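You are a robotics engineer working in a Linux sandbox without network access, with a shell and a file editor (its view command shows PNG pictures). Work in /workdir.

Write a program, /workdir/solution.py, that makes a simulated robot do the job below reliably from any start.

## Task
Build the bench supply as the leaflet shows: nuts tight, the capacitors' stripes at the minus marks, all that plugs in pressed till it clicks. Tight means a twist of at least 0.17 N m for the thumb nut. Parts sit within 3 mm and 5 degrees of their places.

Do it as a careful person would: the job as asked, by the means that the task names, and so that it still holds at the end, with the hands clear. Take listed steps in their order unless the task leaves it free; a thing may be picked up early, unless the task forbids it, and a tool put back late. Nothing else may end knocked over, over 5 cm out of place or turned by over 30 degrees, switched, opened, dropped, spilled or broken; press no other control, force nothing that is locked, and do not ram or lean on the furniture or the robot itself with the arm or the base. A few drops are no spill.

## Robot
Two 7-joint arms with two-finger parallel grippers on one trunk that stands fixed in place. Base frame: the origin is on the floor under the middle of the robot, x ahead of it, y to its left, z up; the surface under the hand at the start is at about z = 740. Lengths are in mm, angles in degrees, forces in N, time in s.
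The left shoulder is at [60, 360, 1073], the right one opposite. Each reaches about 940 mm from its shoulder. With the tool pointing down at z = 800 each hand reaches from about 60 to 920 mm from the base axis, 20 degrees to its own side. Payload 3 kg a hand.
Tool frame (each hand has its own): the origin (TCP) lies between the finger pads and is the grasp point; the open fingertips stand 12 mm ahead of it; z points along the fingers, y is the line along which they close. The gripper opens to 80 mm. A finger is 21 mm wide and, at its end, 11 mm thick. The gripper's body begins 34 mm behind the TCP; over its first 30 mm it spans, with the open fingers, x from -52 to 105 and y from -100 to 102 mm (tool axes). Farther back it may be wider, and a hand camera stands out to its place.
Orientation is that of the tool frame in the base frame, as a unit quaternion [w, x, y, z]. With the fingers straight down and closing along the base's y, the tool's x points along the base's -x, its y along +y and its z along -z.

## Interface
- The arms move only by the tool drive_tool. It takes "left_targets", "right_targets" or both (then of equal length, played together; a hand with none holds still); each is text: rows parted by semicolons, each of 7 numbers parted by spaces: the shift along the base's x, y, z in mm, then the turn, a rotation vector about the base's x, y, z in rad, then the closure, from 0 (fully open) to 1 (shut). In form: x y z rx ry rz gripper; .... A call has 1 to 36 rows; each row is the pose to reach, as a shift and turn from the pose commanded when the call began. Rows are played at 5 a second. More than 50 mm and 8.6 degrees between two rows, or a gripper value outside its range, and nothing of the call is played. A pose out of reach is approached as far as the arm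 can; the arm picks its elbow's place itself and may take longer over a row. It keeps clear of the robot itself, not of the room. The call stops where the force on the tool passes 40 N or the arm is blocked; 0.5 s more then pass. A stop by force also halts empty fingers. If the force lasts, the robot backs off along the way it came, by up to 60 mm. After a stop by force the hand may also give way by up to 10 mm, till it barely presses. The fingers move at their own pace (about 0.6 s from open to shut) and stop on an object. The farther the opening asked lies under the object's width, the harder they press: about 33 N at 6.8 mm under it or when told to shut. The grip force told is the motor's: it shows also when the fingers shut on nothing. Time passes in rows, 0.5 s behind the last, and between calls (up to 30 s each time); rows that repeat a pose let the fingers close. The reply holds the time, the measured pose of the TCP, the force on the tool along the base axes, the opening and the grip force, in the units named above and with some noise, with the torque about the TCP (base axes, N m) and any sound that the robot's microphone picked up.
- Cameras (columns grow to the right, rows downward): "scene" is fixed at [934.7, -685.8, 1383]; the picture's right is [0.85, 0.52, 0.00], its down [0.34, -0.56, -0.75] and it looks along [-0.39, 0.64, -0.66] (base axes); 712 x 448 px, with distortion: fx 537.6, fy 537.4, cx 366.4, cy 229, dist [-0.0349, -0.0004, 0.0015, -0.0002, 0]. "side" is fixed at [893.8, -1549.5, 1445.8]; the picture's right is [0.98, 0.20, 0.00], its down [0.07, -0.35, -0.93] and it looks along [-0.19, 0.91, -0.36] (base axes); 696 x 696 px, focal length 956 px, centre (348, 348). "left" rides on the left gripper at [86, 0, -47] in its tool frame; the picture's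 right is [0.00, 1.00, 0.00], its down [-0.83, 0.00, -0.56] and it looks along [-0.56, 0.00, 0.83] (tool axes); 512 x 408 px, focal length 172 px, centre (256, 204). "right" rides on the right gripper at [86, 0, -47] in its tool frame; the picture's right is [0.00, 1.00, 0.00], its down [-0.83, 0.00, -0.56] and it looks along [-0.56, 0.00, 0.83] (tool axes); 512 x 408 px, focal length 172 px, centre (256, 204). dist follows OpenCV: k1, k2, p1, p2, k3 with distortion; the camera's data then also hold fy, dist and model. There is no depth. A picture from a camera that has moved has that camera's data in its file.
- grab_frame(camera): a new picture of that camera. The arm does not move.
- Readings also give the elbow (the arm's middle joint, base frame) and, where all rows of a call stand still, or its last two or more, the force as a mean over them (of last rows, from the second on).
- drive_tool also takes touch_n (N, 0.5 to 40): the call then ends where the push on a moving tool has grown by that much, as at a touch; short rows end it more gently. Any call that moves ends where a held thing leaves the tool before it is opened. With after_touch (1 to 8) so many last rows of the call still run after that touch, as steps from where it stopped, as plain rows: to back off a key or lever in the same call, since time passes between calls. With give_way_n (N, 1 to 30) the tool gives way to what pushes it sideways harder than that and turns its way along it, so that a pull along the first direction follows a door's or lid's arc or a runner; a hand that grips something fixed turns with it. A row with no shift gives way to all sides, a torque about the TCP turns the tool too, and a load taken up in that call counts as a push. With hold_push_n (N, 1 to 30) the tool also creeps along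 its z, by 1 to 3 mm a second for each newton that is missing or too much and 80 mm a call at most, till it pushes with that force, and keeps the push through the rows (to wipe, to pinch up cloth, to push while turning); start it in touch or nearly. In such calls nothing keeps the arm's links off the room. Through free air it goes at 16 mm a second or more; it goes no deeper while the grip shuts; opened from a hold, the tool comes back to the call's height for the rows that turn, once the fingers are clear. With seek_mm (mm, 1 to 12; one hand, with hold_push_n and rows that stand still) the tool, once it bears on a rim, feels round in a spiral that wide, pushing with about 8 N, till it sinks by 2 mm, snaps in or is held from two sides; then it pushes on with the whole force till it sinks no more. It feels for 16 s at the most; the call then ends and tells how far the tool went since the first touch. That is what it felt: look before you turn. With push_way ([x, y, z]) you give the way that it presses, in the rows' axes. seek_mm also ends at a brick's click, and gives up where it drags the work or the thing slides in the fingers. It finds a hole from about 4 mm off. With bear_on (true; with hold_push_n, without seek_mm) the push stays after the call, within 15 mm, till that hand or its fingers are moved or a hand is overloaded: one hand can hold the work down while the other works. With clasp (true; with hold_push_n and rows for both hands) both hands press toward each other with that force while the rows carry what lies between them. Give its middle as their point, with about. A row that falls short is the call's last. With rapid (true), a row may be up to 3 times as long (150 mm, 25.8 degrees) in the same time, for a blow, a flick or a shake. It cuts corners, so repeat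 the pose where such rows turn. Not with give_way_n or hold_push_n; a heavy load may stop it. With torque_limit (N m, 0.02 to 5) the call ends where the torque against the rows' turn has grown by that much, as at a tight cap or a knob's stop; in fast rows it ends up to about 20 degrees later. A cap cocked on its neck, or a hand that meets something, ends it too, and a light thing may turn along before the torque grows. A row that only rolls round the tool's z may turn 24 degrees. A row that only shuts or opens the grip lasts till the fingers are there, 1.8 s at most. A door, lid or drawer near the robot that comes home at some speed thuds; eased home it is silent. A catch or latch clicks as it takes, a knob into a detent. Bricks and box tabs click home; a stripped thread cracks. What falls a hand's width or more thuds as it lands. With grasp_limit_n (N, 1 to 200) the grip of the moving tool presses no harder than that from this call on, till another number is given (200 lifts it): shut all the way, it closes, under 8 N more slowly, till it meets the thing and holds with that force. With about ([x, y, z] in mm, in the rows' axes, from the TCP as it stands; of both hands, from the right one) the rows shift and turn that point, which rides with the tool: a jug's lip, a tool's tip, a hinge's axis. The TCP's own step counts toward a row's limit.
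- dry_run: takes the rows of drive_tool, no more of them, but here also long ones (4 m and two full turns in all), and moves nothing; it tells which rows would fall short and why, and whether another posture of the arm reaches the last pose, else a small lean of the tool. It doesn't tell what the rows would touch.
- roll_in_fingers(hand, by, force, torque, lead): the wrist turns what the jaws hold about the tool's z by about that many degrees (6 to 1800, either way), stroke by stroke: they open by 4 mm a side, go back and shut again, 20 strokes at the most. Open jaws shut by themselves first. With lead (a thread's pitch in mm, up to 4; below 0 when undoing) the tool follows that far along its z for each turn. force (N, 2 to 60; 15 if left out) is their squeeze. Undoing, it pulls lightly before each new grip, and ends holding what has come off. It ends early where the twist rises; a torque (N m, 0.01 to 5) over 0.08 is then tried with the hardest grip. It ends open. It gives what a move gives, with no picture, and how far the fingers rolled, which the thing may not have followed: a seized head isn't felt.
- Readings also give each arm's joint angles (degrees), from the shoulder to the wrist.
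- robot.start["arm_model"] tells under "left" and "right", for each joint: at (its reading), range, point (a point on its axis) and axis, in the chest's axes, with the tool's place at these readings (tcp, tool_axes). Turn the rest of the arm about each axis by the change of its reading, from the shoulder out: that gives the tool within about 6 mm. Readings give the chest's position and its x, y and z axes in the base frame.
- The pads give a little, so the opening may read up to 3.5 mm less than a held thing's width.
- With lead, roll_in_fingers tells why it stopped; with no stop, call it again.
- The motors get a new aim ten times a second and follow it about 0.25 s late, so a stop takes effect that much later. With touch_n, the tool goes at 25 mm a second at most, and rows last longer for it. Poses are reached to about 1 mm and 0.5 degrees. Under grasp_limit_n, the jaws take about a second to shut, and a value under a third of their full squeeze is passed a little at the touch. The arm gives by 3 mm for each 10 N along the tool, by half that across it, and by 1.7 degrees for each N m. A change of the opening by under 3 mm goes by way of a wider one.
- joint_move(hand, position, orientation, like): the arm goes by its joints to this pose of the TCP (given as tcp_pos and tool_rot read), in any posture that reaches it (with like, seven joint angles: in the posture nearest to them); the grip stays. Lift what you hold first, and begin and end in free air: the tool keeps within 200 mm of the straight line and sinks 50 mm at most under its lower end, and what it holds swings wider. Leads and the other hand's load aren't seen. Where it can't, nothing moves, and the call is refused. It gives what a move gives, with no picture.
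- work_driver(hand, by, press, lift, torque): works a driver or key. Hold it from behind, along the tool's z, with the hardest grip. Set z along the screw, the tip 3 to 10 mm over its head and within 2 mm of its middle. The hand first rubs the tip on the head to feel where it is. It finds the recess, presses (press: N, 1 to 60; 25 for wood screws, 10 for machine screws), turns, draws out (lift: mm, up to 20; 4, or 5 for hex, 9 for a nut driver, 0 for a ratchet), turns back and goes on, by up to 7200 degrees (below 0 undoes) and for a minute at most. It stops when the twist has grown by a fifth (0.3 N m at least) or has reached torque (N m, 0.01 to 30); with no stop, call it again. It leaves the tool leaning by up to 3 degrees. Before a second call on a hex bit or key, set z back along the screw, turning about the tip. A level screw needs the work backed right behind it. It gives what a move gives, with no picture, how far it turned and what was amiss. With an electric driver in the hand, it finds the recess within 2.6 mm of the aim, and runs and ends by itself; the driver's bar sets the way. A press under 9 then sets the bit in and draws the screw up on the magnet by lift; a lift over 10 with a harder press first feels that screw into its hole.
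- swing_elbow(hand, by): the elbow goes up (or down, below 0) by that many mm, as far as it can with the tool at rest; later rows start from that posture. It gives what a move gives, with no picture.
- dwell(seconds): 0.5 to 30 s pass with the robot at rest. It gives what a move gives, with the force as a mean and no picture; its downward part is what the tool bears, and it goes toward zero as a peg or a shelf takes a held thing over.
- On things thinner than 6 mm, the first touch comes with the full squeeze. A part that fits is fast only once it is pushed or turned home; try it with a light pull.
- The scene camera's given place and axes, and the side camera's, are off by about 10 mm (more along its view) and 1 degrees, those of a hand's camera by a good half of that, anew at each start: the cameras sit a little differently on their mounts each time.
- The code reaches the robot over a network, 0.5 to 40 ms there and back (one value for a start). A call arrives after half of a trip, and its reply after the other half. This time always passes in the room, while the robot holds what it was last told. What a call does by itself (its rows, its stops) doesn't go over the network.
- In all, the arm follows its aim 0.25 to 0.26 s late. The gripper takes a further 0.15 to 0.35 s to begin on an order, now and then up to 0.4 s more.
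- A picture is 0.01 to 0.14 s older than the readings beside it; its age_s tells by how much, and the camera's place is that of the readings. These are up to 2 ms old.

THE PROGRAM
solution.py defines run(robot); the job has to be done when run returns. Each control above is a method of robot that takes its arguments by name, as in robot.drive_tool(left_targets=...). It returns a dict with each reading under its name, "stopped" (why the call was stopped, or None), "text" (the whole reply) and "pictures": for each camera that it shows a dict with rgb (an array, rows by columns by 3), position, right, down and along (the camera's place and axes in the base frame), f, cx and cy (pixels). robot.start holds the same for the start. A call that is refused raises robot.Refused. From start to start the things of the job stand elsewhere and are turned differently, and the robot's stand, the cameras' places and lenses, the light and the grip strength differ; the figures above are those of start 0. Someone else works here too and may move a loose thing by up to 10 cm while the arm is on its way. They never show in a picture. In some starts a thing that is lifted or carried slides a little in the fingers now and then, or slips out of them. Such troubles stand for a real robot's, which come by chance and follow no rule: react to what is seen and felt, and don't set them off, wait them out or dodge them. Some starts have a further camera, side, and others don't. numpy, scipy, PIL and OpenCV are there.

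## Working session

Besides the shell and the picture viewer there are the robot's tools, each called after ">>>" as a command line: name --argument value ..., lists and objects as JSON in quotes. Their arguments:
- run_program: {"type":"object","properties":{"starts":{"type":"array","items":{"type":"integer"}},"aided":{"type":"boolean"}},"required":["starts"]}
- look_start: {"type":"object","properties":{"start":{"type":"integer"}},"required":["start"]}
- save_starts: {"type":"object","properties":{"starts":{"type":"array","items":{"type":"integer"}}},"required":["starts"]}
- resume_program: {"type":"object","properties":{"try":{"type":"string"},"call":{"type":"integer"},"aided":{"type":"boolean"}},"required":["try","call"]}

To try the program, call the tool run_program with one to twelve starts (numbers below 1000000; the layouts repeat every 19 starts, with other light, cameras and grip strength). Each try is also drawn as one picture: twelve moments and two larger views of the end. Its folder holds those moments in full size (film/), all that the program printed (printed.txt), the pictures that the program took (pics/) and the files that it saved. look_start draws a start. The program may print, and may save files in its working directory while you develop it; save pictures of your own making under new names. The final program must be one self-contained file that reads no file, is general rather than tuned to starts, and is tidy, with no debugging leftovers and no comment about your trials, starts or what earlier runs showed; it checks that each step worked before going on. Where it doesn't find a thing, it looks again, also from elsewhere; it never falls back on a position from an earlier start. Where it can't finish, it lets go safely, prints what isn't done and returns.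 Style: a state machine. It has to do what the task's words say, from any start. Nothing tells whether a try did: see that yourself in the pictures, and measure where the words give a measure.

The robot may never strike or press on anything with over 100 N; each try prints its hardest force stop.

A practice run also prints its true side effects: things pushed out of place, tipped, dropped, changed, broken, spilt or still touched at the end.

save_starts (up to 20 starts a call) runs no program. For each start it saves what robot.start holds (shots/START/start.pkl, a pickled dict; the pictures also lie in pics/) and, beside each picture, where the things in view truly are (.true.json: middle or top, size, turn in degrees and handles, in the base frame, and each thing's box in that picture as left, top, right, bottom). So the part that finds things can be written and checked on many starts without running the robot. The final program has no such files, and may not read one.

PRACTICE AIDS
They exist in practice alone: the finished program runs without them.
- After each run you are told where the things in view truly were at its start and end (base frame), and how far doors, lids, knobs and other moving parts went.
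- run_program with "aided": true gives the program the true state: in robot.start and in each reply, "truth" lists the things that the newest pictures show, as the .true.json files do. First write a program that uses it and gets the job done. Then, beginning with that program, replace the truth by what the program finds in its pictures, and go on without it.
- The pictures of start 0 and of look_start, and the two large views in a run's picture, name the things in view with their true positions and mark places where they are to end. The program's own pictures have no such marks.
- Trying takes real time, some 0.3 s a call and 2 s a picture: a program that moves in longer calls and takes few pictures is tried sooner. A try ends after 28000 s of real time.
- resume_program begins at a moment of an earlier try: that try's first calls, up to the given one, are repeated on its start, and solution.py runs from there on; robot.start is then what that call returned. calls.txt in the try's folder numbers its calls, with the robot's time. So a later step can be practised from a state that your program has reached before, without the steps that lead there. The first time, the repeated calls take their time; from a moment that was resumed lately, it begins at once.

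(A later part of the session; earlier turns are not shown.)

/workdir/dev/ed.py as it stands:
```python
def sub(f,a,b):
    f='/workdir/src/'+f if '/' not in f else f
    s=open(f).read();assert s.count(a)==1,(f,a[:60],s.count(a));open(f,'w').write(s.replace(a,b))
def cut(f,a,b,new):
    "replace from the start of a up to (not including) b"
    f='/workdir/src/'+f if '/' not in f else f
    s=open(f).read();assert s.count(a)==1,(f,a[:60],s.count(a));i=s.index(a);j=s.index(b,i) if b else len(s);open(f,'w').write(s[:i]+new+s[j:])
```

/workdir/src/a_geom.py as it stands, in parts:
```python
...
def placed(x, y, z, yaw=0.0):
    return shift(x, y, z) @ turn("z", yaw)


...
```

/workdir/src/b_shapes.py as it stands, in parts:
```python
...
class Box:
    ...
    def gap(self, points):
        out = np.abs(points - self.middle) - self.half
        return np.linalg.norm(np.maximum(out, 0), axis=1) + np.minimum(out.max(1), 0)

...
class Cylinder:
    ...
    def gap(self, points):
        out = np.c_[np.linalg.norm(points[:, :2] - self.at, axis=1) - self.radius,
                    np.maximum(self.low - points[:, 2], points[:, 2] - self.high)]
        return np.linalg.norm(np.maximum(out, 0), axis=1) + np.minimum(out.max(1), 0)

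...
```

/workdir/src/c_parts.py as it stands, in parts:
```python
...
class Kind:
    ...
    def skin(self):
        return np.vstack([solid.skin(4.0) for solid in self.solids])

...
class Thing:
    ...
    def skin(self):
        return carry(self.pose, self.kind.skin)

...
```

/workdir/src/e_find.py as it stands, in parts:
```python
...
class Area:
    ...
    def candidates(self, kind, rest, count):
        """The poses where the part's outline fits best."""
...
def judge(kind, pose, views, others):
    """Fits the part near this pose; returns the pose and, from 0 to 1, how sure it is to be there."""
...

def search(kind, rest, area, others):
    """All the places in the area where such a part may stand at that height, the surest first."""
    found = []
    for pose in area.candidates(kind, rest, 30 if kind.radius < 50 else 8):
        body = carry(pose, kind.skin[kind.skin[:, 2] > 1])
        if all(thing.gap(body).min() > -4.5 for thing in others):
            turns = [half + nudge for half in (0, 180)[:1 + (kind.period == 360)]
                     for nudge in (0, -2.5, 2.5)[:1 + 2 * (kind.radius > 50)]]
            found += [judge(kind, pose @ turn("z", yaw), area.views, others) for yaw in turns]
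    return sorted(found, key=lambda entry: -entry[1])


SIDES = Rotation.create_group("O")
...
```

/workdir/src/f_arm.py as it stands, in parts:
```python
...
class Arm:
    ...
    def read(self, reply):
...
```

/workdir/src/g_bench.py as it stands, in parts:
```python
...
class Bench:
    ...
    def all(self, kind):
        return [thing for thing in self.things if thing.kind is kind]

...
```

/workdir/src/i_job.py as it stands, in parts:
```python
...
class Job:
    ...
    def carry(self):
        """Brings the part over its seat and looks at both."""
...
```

```bash
cd /workdir && python3 - <<'EOF'
exec(open('/workdir/dev/ed.py').read())
cut('e_find.py','def search(kind','SIDES = ','''def search(kind, rest, area, others):
    """All the places in the area where such a part may stand at that height, the surest first."""
    found, large = [], kind.radius > 50
    for pose in area.candidates(kind, rest, 8 if large else 30):
        body = carry(pose, kind.skin[kind.skin[:, 2] > 1])
        if all(thing.gap(body).min() > -4.5 for thing in others):
            found += [judge(kind, pose @ placed(0, aside, 0, yaw), area.views, others)
                      for yaw in ((0, 180) if kind.period == 360 else (0,)) for aside in ((0, -3, 3) if large else (0,))]
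    return sorted(found, key=lambda entry: -entry[1])


''')
EOF
export OMP_NUM_THREADS=1; (python3 dev/d6.py 016_start1 017_start3 | sed -e 's/.*high/high/' -e 's/\[np.*//' &  python3 dev/d3.py dev/st/{2,4,5,6,8}.pkl; wait);  (python3 dev/d3.py dev/st/{1,3,9}.pkl & python3 dev/d3.py dev/st/{11,12,14}.pkl; wait)
```

```text
2 26s spac l0.97; spac l0.98; tran l0.03; boar l0.97; clam l0.99; thum l0.99; thum l0.97; thum l0.97; capa r0.93; capa r0.74/-17; rela r0.98; rect r0.98; fuse r0.91/10; heat r0.97; REST-fan r0.18/17w12; fan r0.96w41; pane r0.97w56; mete r0.65/17; red  r0.92/10; blue r0.30/-38
4 18s spac l0.97; spac l0.97; tran l0.03; boar l0.97; clam l0.99; thum l0.99; thum l0.98; thum l0.98; capa r0.93; capa r0.72/-17; rela r0.98; rect r0.98; fuse r0.91/10; heat r0.97; fan r0.92/10w41; pane r0.84/10w43; mete r0.69/17; red  r0.89/-10; blue r0.83/-24
5 19s spac l0.97; spac l0.97; tran l0.03; boar l0.97; clam l0.99; thum l0.99; thum l0.98; thum l0.97; capa r0.93; capa r0.73/-17; rela r0.98; rect r0.98; fuse r0.91/10; heat r0.97; REST-fan r0.38/-38w41; fan r0.73/-17w41; pane r0.84/10w43; mete r0.61/24; red  r0.74/-31; blue r0.92/-10
6 18s spac l0.97; spac l0.98; tran l0.03; boar l0.97; clam l0.99; thum l0.99; thum l0.98; thum l0.97; capa r0.93; capa r0.71/-17; rela r0.98; rect r0.98; fuse r0.91/10; heat r0.97; fan r0.75/-17w41; pane r0.97w56; mete r0.93/10; red  r0.77/-24; blue r0.74/-17
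8 17s spac l0.97; spac l0.98; tran l0.03; boar l0.97; clam l0.99; thum l0.99; thum l0.98; thum l0.97; capa r0.93; capa r0.71/17; rela r0.98; rect r0.97; fuse r0.91/10; heat r0.97; REST-fan r-0.62/-45w12; fan r0.95w41; pane r0.97w56; mete r0.77/10; red  r0.80/-24; blue r0.83/-24
high rack 3.5 1'] holes 6 
high  0.81/0.42; low r 0.84/0.00; test  0.79/0.44
high rack 3.5 2'] holes 6 
high  0.79/0.38; low r 0.74/0.00; test  0.60/0.41
11 20s spac l0.97; spac l0.97; tran l0.03; boar l0.96; clam l0.99; thum l0.99; thum l0.98; thum l0.97; capa r0.93; capa r0.72/-17; rela r0.98; rect r0.98; fuse r0.91/10; heat r0.97; REST-fan r0.02/-45w12; fan r0.95w41; pane r0.91/-10w56; mete r0.92/10; red  r0.95; blue r0.49/-24
1 29s spac l0.97; spac l0.98; tran l0.03; boar l0.98; clam l0.99; thum l0.99; thum l0.97; thum l0.97; capa r0.93; capa r0.72/-17; rela r0.98; rect r0.98; fuse r0.91/10; heat r0.97; REST-fan r-0.01/-38w12; fan r0.95w41; pane r0.85/-10w43; mete r0.63/-24; red  r0.85/-17; blue r0.17/-38(9s)
12 24s spac l0.97; spac l0.97; tran l0.03; boar l0.97; clam l0.99; thum l0.99; thum l0.98; thum l0.97; capa r0.93; capa r0.72/-17; rela r0.98; rect r0.97; fuse r0.91/10; heat r0.97; REST-fan r0.15/-45w12; fan r0.94w41; pane r0.90w43; mete r0.91/10; red  r0.85/-17; blue r-0.32/-45
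3 26s spac l0.97; spac l0.98; tran l0.03; boar l0.96; clam l0.99; thum l0.99; thum l0.98; thum l0.97; capa r0.93; capa r0.71/17; rela r0.98; rect r0.98; fuse r0.91/10; heat r0.97; fan r0.86/-10w41; pane r0.97w56; mete r0.80/17; red  r0.79/-24; blue r0.07/-38(9s)
14 20s spac l0.97; spac l0.97; tran l0.03; boar l0.97; clam l0.99; thum l0.99; thum l0.98; thum l0.97; capa r0.93; capa r0.72/-17; rela r0.98; rect r0.98; fuse r0.91/10; heat r0.97; fan r0.82/-17w41; pane r0.97w56; mete r0.92/10; red  r0.82/-17; blue r0.65/-31
9 22s spac l0.97; spac l0.97; tran l0.03; boar l0.97; clam l0.99; thum l0.99; thum l0.98; thum l0.97; capa r0.93; capa r0.72/-17; rela r0.98; rect r0.97; fuse r0.91/10; heat r0.97; REST-fan r0.53/24w41; fan r0.98w41; pane r0.93w56; mete r0.92/10; red  r0.85/-17; blue r0.92/-10
```

```bash
cd /workdir && wc -l src/* && ls dev | tr '\n' ' ' && ls runs | tail -20
```

```text
  123 src/a_geom.py
  107 src/b_shapes.py
  141 src/c_parts.py
  198 src/d_view.py
  252 src/e_find.py
  164 src/f_arm.py
  197 src/g_bench.py
  341 src/h_plan.py
  440 src/i_job.py
 1963 total
a.png b.png b_005_start10.pkl b_005_start4.pkl b_014_start0.pkl b_014_start2.pkl b_014_start5.pkl b_014_start8.pkl ba.py crop.py d1.py d2.py d3.py d4.py d5.py d6.py e10.py e11.py e3.py e4.py e5.py e6.py e7.py e8.py e9.py ed.py geo.py hook.py leaf.py lg.sh lg2.sh lib0.py m1.png m2.png meas.py meas2.py meas3.py meas4.py mk.py mock.py mont.py o1.py off.py s1.pkl src_bak1 src_bak2 src_bak3 src_bak4 st tab.py trace.py tri.py x1.py x2.py x20.py x21.py x22.py x23.py x3.py x4.py x5.py x6.py xl.py 018_start2
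018_start3
018_start5
019_start11
019_start12
019_start14
019_start6
019_start9
020_start11
020_start12
020_start14
020_start6
020_start9
021_start0
021_start1
022_start9
023_start0
023_start1
023_start6
023_start9
```

```bash
cd /workdir && cat src/a_geom.py src/b_shapes.py src/c_parts.py
```

```text
"""Builds the bench supply: a state machine that finds, picks, sets and checks each part."""
import heapq
import itertools
import math
import re
from dataclasses import dataclass, field, replace
from enum import Enum
from functools import cache, cached_property

import cv2
import numpy as np
from scipy.ndimage import maximum_filter1d
from scipy.optimize import least_squares
from scipy.spatial import KDTree
from scipy.spatial.transform import Rotation

TABLE = 740.0
UP = np.array([0.0, 0.0, 1.0])


# ---------------------------------------------------------------- poses (4 x 4, mm, degrees)

def shift(x=0.0, y=0.0, z=0.0):
    pose = np.eye(4)
    pose[:3, 3] = x, y, z
    return pose


def spin(vector):
    pose = np.eye(4)
    pose[:3, :3] = Rotation.from_rotvec(vector).as_matrix()
    return pose


def turn(axis, degrees):
    i, j = {"x": (1, 2), "y": (2, 0), "z": (0, 1)}[axis]
    pose, cos, sin = np.eye(4), math.cos(math.radians(degrees)), math.sin(math.radians(degrees))
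    pose[i, i], pose[i, j], pose[j, i], pose[j, j] = cos, -sin, sin, cos
    return pose


def placed(x, y, z, yaw=0.0):
    return shift(x, y, z) @ turn("z", yaw)


def moved(values):
    """A shift along and a turn about the three axes."""
    return shift(*values[:3]) @ spin(np.radians(values[3:]))


def raised(pose, height):
    return shift(z=height) @ pose


def inverse(pose):
    back = np.eye(4)
    back[:3, :3] = pose[:3, :3].T
    back[:3, 3] = -pose[:3, 3] @ pose[:3, :3]
    return back


def carry(pose, points):
    return np.asarray(points, float) @ pose[:3, :3].T + pose[:3, 3]


def twist(start, goal):
    """The turn from start to goal, as a rotation vector in the base frame."""
    return Rotation.from_matrix(goal[:3, :3] @ start[:3, :3].T).as_rotvec()


def angle(start, goal):
    return math.degrees(np.linalg.norm(twist(start, goal)))


def distance(start, goal):
    return float(np.linalg.norm(goal[:3, 3] - start[:3, 3]))


def off_line(point, start, end):
    """How far the point is from the line that runs from start to end."""
    way = end - start
    return float(np.linalg.norm(start + way * np.clip((point - start) @ way / (way @ way + 1e-9), 0, 1) - point))


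def between(start, goal, share):
    pose = spin(twist(start, goal) * share) @ start
    pose[:3, 3] = start[:3, 3] + (goal[:3, 3] - start[:3, 3]) * share
    return pose


def yaw_of(pose):
    return math.degrees(math.atan2(pose[1, 0] - pose[0, 1], pose[0, 0] + pose[1, 1]))


def tilt_of(pose):
    return math.degrees(math.acos(np.clip(pose[2, 2], -1, 1)))


def upright(pose):
    return tilt_of(pose) < 6


def wrap(degrees, period=360.0):
    return (degrees + period / 2) % period - period / 2


def pointing_down(yaw, lean=0.0, bank=0.0):
    """Fingers down, leaning ahead by lean and aside by bank; the camera is behind them, facing yaw."""
    return turn("z", yaw) @ turn("x", bank) @ turn("y", 180 - lean)


def heading_of(tool):
    """The yaw, lean and bank that pointing_down would take for this pose of a tool."""
    return np.degrees([math.atan2(-tool[0, 1], tool[1, 1]), math.atan2(-tool[2, 0], -tool[2, 2]),
                       math.asin(np.clip(tool[2, 1], -1, 1))])


def drawn_back(tool, way):
    """The tool's pose after it has gone up this far in the plane between its fingers."""
    up = UP - tool[2, 1] * tool[:3, 1]
    return shift(*way * up / np.linalg.norm(up)) @ tool


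# ---------------------------------------------------------------- shapes

def segment(start, end, spacing=3.0):
    start, end = np.array(start, float), np.array(end, float)
    length = np.linalg.norm(end - start)
    count = int(np.clip(length / spacing, 3, 16))
    along = (np.arange(count)[:, None] + 1) / (count + 1)
    return np.hstack([start + (end - start) * along, np.tile((end - start) / length, (count, 1))])


def circle(radius, z, at=(0, 0)):
    a = np.linspace(0, 2 * np.pi, int(np.clip(radius * 3, 4, 40)), endpoint=False)
    cos, sin = np.cos(a), np.sin(a)
    return np.c_[at[0] + radius * cos, at[1] + radius * sin, 0 * a + z, -sin, cos, 0 * a]


def corners(size, at):
    return [(at[0] + i * size[0] / 2, at[1] + j * size[1] / 2)
            for i, j in ((-1, -1), (1, -1), (1, 1), (-1, 1))]


def rectangle(size, z, at=(0, 0)):
    c = corners(size, at)
    return np.vstack([segment((*c[i - 1], z), (*c[i], z)) for i in range(4)])


class Box:
    """An upright box. Edges are rows of a point and its tangent."""

    def __init__(self, size, low, high, at=(0, 0), drawn=True):
        self.size, self.low, self.high, self.at, self.drawn = size, low, high, at, drawn
        self.middle = np.array([*at, (low + high) / 2])
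        self.half = np.array([*size, high - low]) / 2
        self.lines = np.vstack([rectangle(size, low, at), rectangle(size, high, at)]
                               + [segment((*c, low), (*c, high)) for c in corners(size, at)
                                  if high - low > 5])

    def edges(self, eye):
        return self.lines

    def hides(self, points, rays, margin):
        near = (self.middle - self.half - margin - points) / rays
        far = (self.middle + self.half + margin - points) / rays
        return np.maximum(np.minimum(near, far).max(1), 0) < np.minimum(np.maximum(near, far).min(1), 1)

    def gap(self, points):
        out = np.abs(points - self.middle) - self.half
        return np.linalg.norm(np.maximum(out, 0), axis=1) + np.minimum(out.max(1), 0)

    def skin(self, spacing):
        axes = [np.linspace(-h, h, math.ceil(2 * h / spacing) + 1) for h in self.half]
        grid = np.stack(np.meshgrid(*axes), -1).reshape(-1, 3)
        return self.middle + grid[(np.abs(grid) > self.half - 1e-6).any(1)]

    def sections(self, first_yaw):
        """The yaws at which fingers can shut on it, with the length of the face they meet and its width."""
        return [(yaw, *(self.size[::-1] if yaw % 180 else self.size)) for yaw in range(0, 360, 90)]


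class Cylinder:
    """An upright cylinder."""

    def __init__(self, radius, low, high, at=(0, 0), drawn=True):
        self.radius, self.low, self.high, self.at, self.drawn = radius, low, high, at, drawn
        self.lines = np.vstack([circle(radius, low, at), circle(radius, high, at)])

    def edges(self, eye):
        way = eye[:2] - self.at
        if self.high - self.low < 5 or np.hypot(*way) <= self.radius:
            return self.lines
        bearing, spread = math.atan2(way[1], way[0]), math.acos(self.radius / np.hypot(*way))
        sides = [self.at + self.radius * np.array([math.cos(a), math.sin(a)])
                 for a in (bearing - spread, bearing + spread)]
        return np.vstack([self.lines] + [segment((*s, self.low), (*s, self.high), 2) for s in sides])

    def hides(self, points, rays, margin):
        flat = points[:, :2] - self.at
        a, b = (rays[:, :2] ** 2).sum(1), (flat * rays[:, :2]).sum(1)
        square = b * b - a * ((flat ** 2).sum(1) - (self.radius + margin) ** 2)
        root = np.sqrt(np.maximum(square, 0))
        low = (self.low - margin - points[:, 2]) / rays[:, 2]
        high = (self.high + margin - points[:, 2]) / rays[:, 2]
        enter = np.maximum(np.maximum((-b - root) / a, np.minimum(low, high)), 0)
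        return (square > 0) & (enter < np.minimum(np.minimum((root - b) / a, np.maximum(low, high)), 1))

    def gap(self, points):
        out = np.c_[np.linalg.norm(points[:, :2] - self.at, axis=1) - self.radius,
                    np.maximum(self.low - points[:, 2], points[:, 2] - self.high)]
        return np.linalg.norm(np.maximum(out, 0), axis=1) + np.minimum(out.max(1), 0)

    def skin(self, spacing):
        heights = np.linspace(self.low, self.high, math.ceil((self.high - self.low) / spacing) + 1)
        return np.vstack([circle(self.radius, z, self.at)[:, :3] for z in heights])

    def sections(self, first_yaw):
        return [(first_yaw + yaw, 0, 2 * self.radius) for yaw in range(0, 360, 20)]


def hidden(solids, points, eye, margin):
    rays = eye - points
    rays[np.abs(rays) < 1e-6] = 1e-6
    out = np.zeros(len(points), bool)
    for solid in solids:
        out |= solid.hides(points, rays, margin)
    return out


# ---------------------------------------------------------------- the parts

SIGHTS = Rotation.random(500, random_state=0).apply(UP)


def spread_over(rows, count):
    return rows[np.linspace(0, len(rows) - 1, count).astype(int)]


@dataclass(eq=False)
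class Kind:
    """A part's shape about the middle of the face it sits on; x runs along the chassis.

    The first solid is its body. face holds points of its top that have its colour: log red/green,
    log blue/green and log brightness, all against the bench; coats are the colours of its sides,
    where they differ. It looks the same again when turned by period (0: round).
    """
    name: str
    solids: list
    face: np.ndarray
    colour: tuple
    marks: list = field(default_factory=list)
    period: float = 0.0
    coats: tuple = ()

    def edges(self, eye):
        """The edges that show from this eye."""
        edges = np.vstack([s.edges(eye) for s in self.solids if s.drawn] + self.marks)
        return edges[~hidden(self.solids, edges[:, :3], eye, -0.25)]

    @cached_property
    def middle(self):
        return (self.skin.min(0) + self.skin.max(0)) / 2

    @cached_property
    def span(self):
        return float(np.linalg.norm(self.skin - self.middle, axis=1).max())

    @cached_property
    def core(self):
        """Some points well inside the body."""
        skin = self.solids[0].skin(4.0)
        return spread_over(skin + 0.3 * (skin.mean(0) - skin), 24)

    @cached_property
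    def looks(self):
        """For each of the SIGHTS, an equal number of the edges that show from there."""
        return np.array([spread_over(self.edges(self.middle + 150 * sight), 56) for sight in SIGHTS])

    @cached_property
    def skin(self):
        return np.vstack([solid.skin(4.0) for solid in self.solids])

    @cached_property
    def outline(self):
        """The level edges that show from straight above."""
        edges = np.vstack([s.lines[s.lines[:, 2] == s.high] for s in self.solids if s.drawn] + self.marks)
        return edges[~hidden(self.solids, edges[:, :3], 1e4 * UP, -0.25)]

    @cached_property
    def pins(self):
        """How far its pins stand out; without any it can stand on the bench."""
        return max(0.0, -self.skin[:, 2].min())

    @cached_property
    def radius(self):
        return float(np.linalg.norm(self.skin[:, :2], axis=1).max())


@dataclass(eq=False)
class Thing:
    """A part in the room. Once it is built in, base is the thing that it sits on."""
    kind: Kind
    pose: np.ndarray
    base: "Thing" = None

    def skin(self):
        return carry(self.pose, self.kind.skin)

    def gap(self, points):
        local = carry(inverse(self.pose), points)
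        return np.min([solid.gap(local) for solid in self.kind.solids], axis=0)


def pins(spread):
    return [Cylinder(1.5, -7, 0, (0, y)) for y in (-spread, spread)]


TALL_STUD, SHORT_STUDS = (-95, 44), ((-117, -43), (43, -43))
FUSE_HOLDER, SINK_SEAT, FAN_SLOT = (-42, 45), (-3, 45), (43, 45)
PANEL_SLOTS = ((101, -66), (101, 66))
SOCKETS = (-45, -15, 14, 44)
WINDOW, SHAFTS = (0, 36), ((0, -9.7), (0, -46.7))
WHITE, BLACK, WOOD = (0.03, -0.03, 0.1), (0.02, 0.08, -1.1), (0.28, -0.42, 0.0)

CHASSIS = Kind("chassis", [
    Box((270, 154.4), 6.5, 9), *[Box((270, 2.8), 6.5, 18, (0, y)) for y in (-78.6, 78.6)],
    Cylinder(3, 9, 69, TALL_STUD), *[Cylinder(2.5, 9, 42, at) for at in SHORT_STUDS],
    Cylinder(8.8, 9, 43, FUSE_HOLDER), Box((24.1, 48.1), 9, 17, SINK_SEAT),
    Box((22.2, 52), 9, 22, FAN_SLOT), *[Box((52, 12), 9, 17, at) for at in PANEL_SLOTS]],
    rectangle((150, 40), 9, (-10, -20)), (-0.26, 0.2, -0.3), [circle(30, 9.4, TALL_STUD)], 360)
BOARD = Kind("board", [Box((186, 56), 0, 2), Box((116.2, 22.2), 2, 10), Box((20, 9), 2, 11, (-78, -22))],
             rectangle((130, 50), 2), (-0.64, -0.34, -0.75),
             [circle(3.4, 2, (x, 0)) for x in (-80, 80)]
             + [circle(2.5, 10, (x, y)) for x in SOCKETS for y in (-5, 5)], 360)
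PANEL = Kind("panel", [Box((56.4, 140.3), 40, 42.8), *[Box((39.6, 3), 0, 40, (0, y)) for y in (-66, 66)],
                       *[Cylinder(3, 43, 56, at, drawn=False) for at in SHAFTS]],
             rectangle((46, 130), 43), (0.04, -0.13, 0.3), [rectangle((35.8, 30.3), 42.8, WINDOW)], 360)
STAND = Kind("board's stand", [Box((186, 56), 0, 12)], rectangle((130, 8), 12), WOOD, [], 180)
LOW_RACK = Kind("low rack", [Box((150, 40), 0, 11)], rectangle((130, 34), 11), WOOD,
                [circle(2.7, 11.5, at) for at in corners((138, 28), (0, 0))], 180)
HIGH_RACK = Kind("high rack", [Box((150, 56), 0, 32)], rectangle((80, 46), 32), WOOD,
                 [circle(2.7, 32.5, at) for at in corners((138, 44), (0, 0))], 180)
TEST_RIG = Kind("test rig", [Box((99, 92), 12, 46), Box((136, 113), 0, 12, drawn=False)],
                rectangle((88, 80), 46), (0.0, 0.12, -0.8), [], 180)
SPACER = Kind("spacer", [Cylinder(7, 0, 14)], circle(5.2, 14), WHITE, [circle(3.4, 13.7), circle(3.4, 0.3)])
RING = Kind("transformer", [Cylinder(29.2, 7, 24), Cylinder(24, 0, 30, drawn=False)],
            circle(20, 30), (0.6, -0.47, -0.55))
DISC = Kind("clamp disc", [Cylinder(21.8, 0, 2), Cylinder(8.7, 2, 12)], circle(16, 2), WHITE, [circle(4, 11.7), circle(4, 0)])
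NUT = Kind("thumb nut", [Cylinder(12, 7, 15.6), Cylinder(8, 0, 7)],
           circle(7.5, 15.6), (0.22, -0.75, -0.5), [circle(3.5, 15.6), circle(3.5, 0)])
CAPACITOR = Kind("capacitor", [Cylinder(10.9, 0.5, 34.5), *pins(5)], circle(5, 34.5), (0.02, 0.03, -0.15),
                 [circle(8.8, 34.7)], coats=((0.55, -0.08, -0.6),))
RECTIFIER = Kind("rectifier", [Box((19.6, 21.4), 0.3, 13.7), *pins(5)], circle(7, 13.7), BLACK, [circle(2.6, 13.7)], 180)
RELAY = Kind("relay", [Box((19.6, 25.6), 0.3, 21.7), *pins(5)], circle(6, 21.7), (-0.68, 0.45, -0.45), [], 180)
FUSE = Kind("fuse carrier", [Cylinder(8.2, 0, 12.8), Cylinder(4, -27, 0)],
            circle(4, 12.8), (0.19, -1.08, -0.2))
SINK = Kind("heat sink", [Box((29.8, 49.8), 0, 44.7, drawn=False), *pins(15),
                          *[Box((29.8, 1.5), 0, 44.7, (0, y)) for y in (-24.15, 24.15)]],
            rectangle((1, 40), 44.7), (0.02, 0.04, -0.2),
            [segment((3 * x, 6.04 * fin + y, 44.7), (14.9 * x, 6.04 * fin + y, 44.7))
             for x in (-1, 1) for y in (-0.75, 0.75) for fin in range(-3, 4)]
            + [segment((x, 6.04 * fin + 1, 44.7), (x, 6.04 * fin + 5, 44.7))
               for x in (-2.5, 2.5) for fin in range(-4, 4)], 180)
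FAN = Kind("fan", [Box((12, 41), 0, 41)], rectangle((4, 30), 41), BLACK, [], 180)
METER = Kind("meter", [Box((42.7, 37), 16, 28.3), Box((33.5, 28), 0, 16)], circle(11, 28.3), WHITE,
             [rectangle((37.3, 30.2), 28.4)], 180, (WHITE, BLACK))
RED_KNOB = Kind("red knob", [Cylinder(10.1, 0.5, 16.6)], circle(6, 16.6), (1.1, 0.0, -0.7), [circle(3.5, 0.5)])
BLUE_KNOB = Kind("blue knob", [Cylinder(10.1, 0.5, 16.6)], circle(6, 16.6), (-0.5, 0.6, -0.6), [circle(3.5, 0.5)])
```

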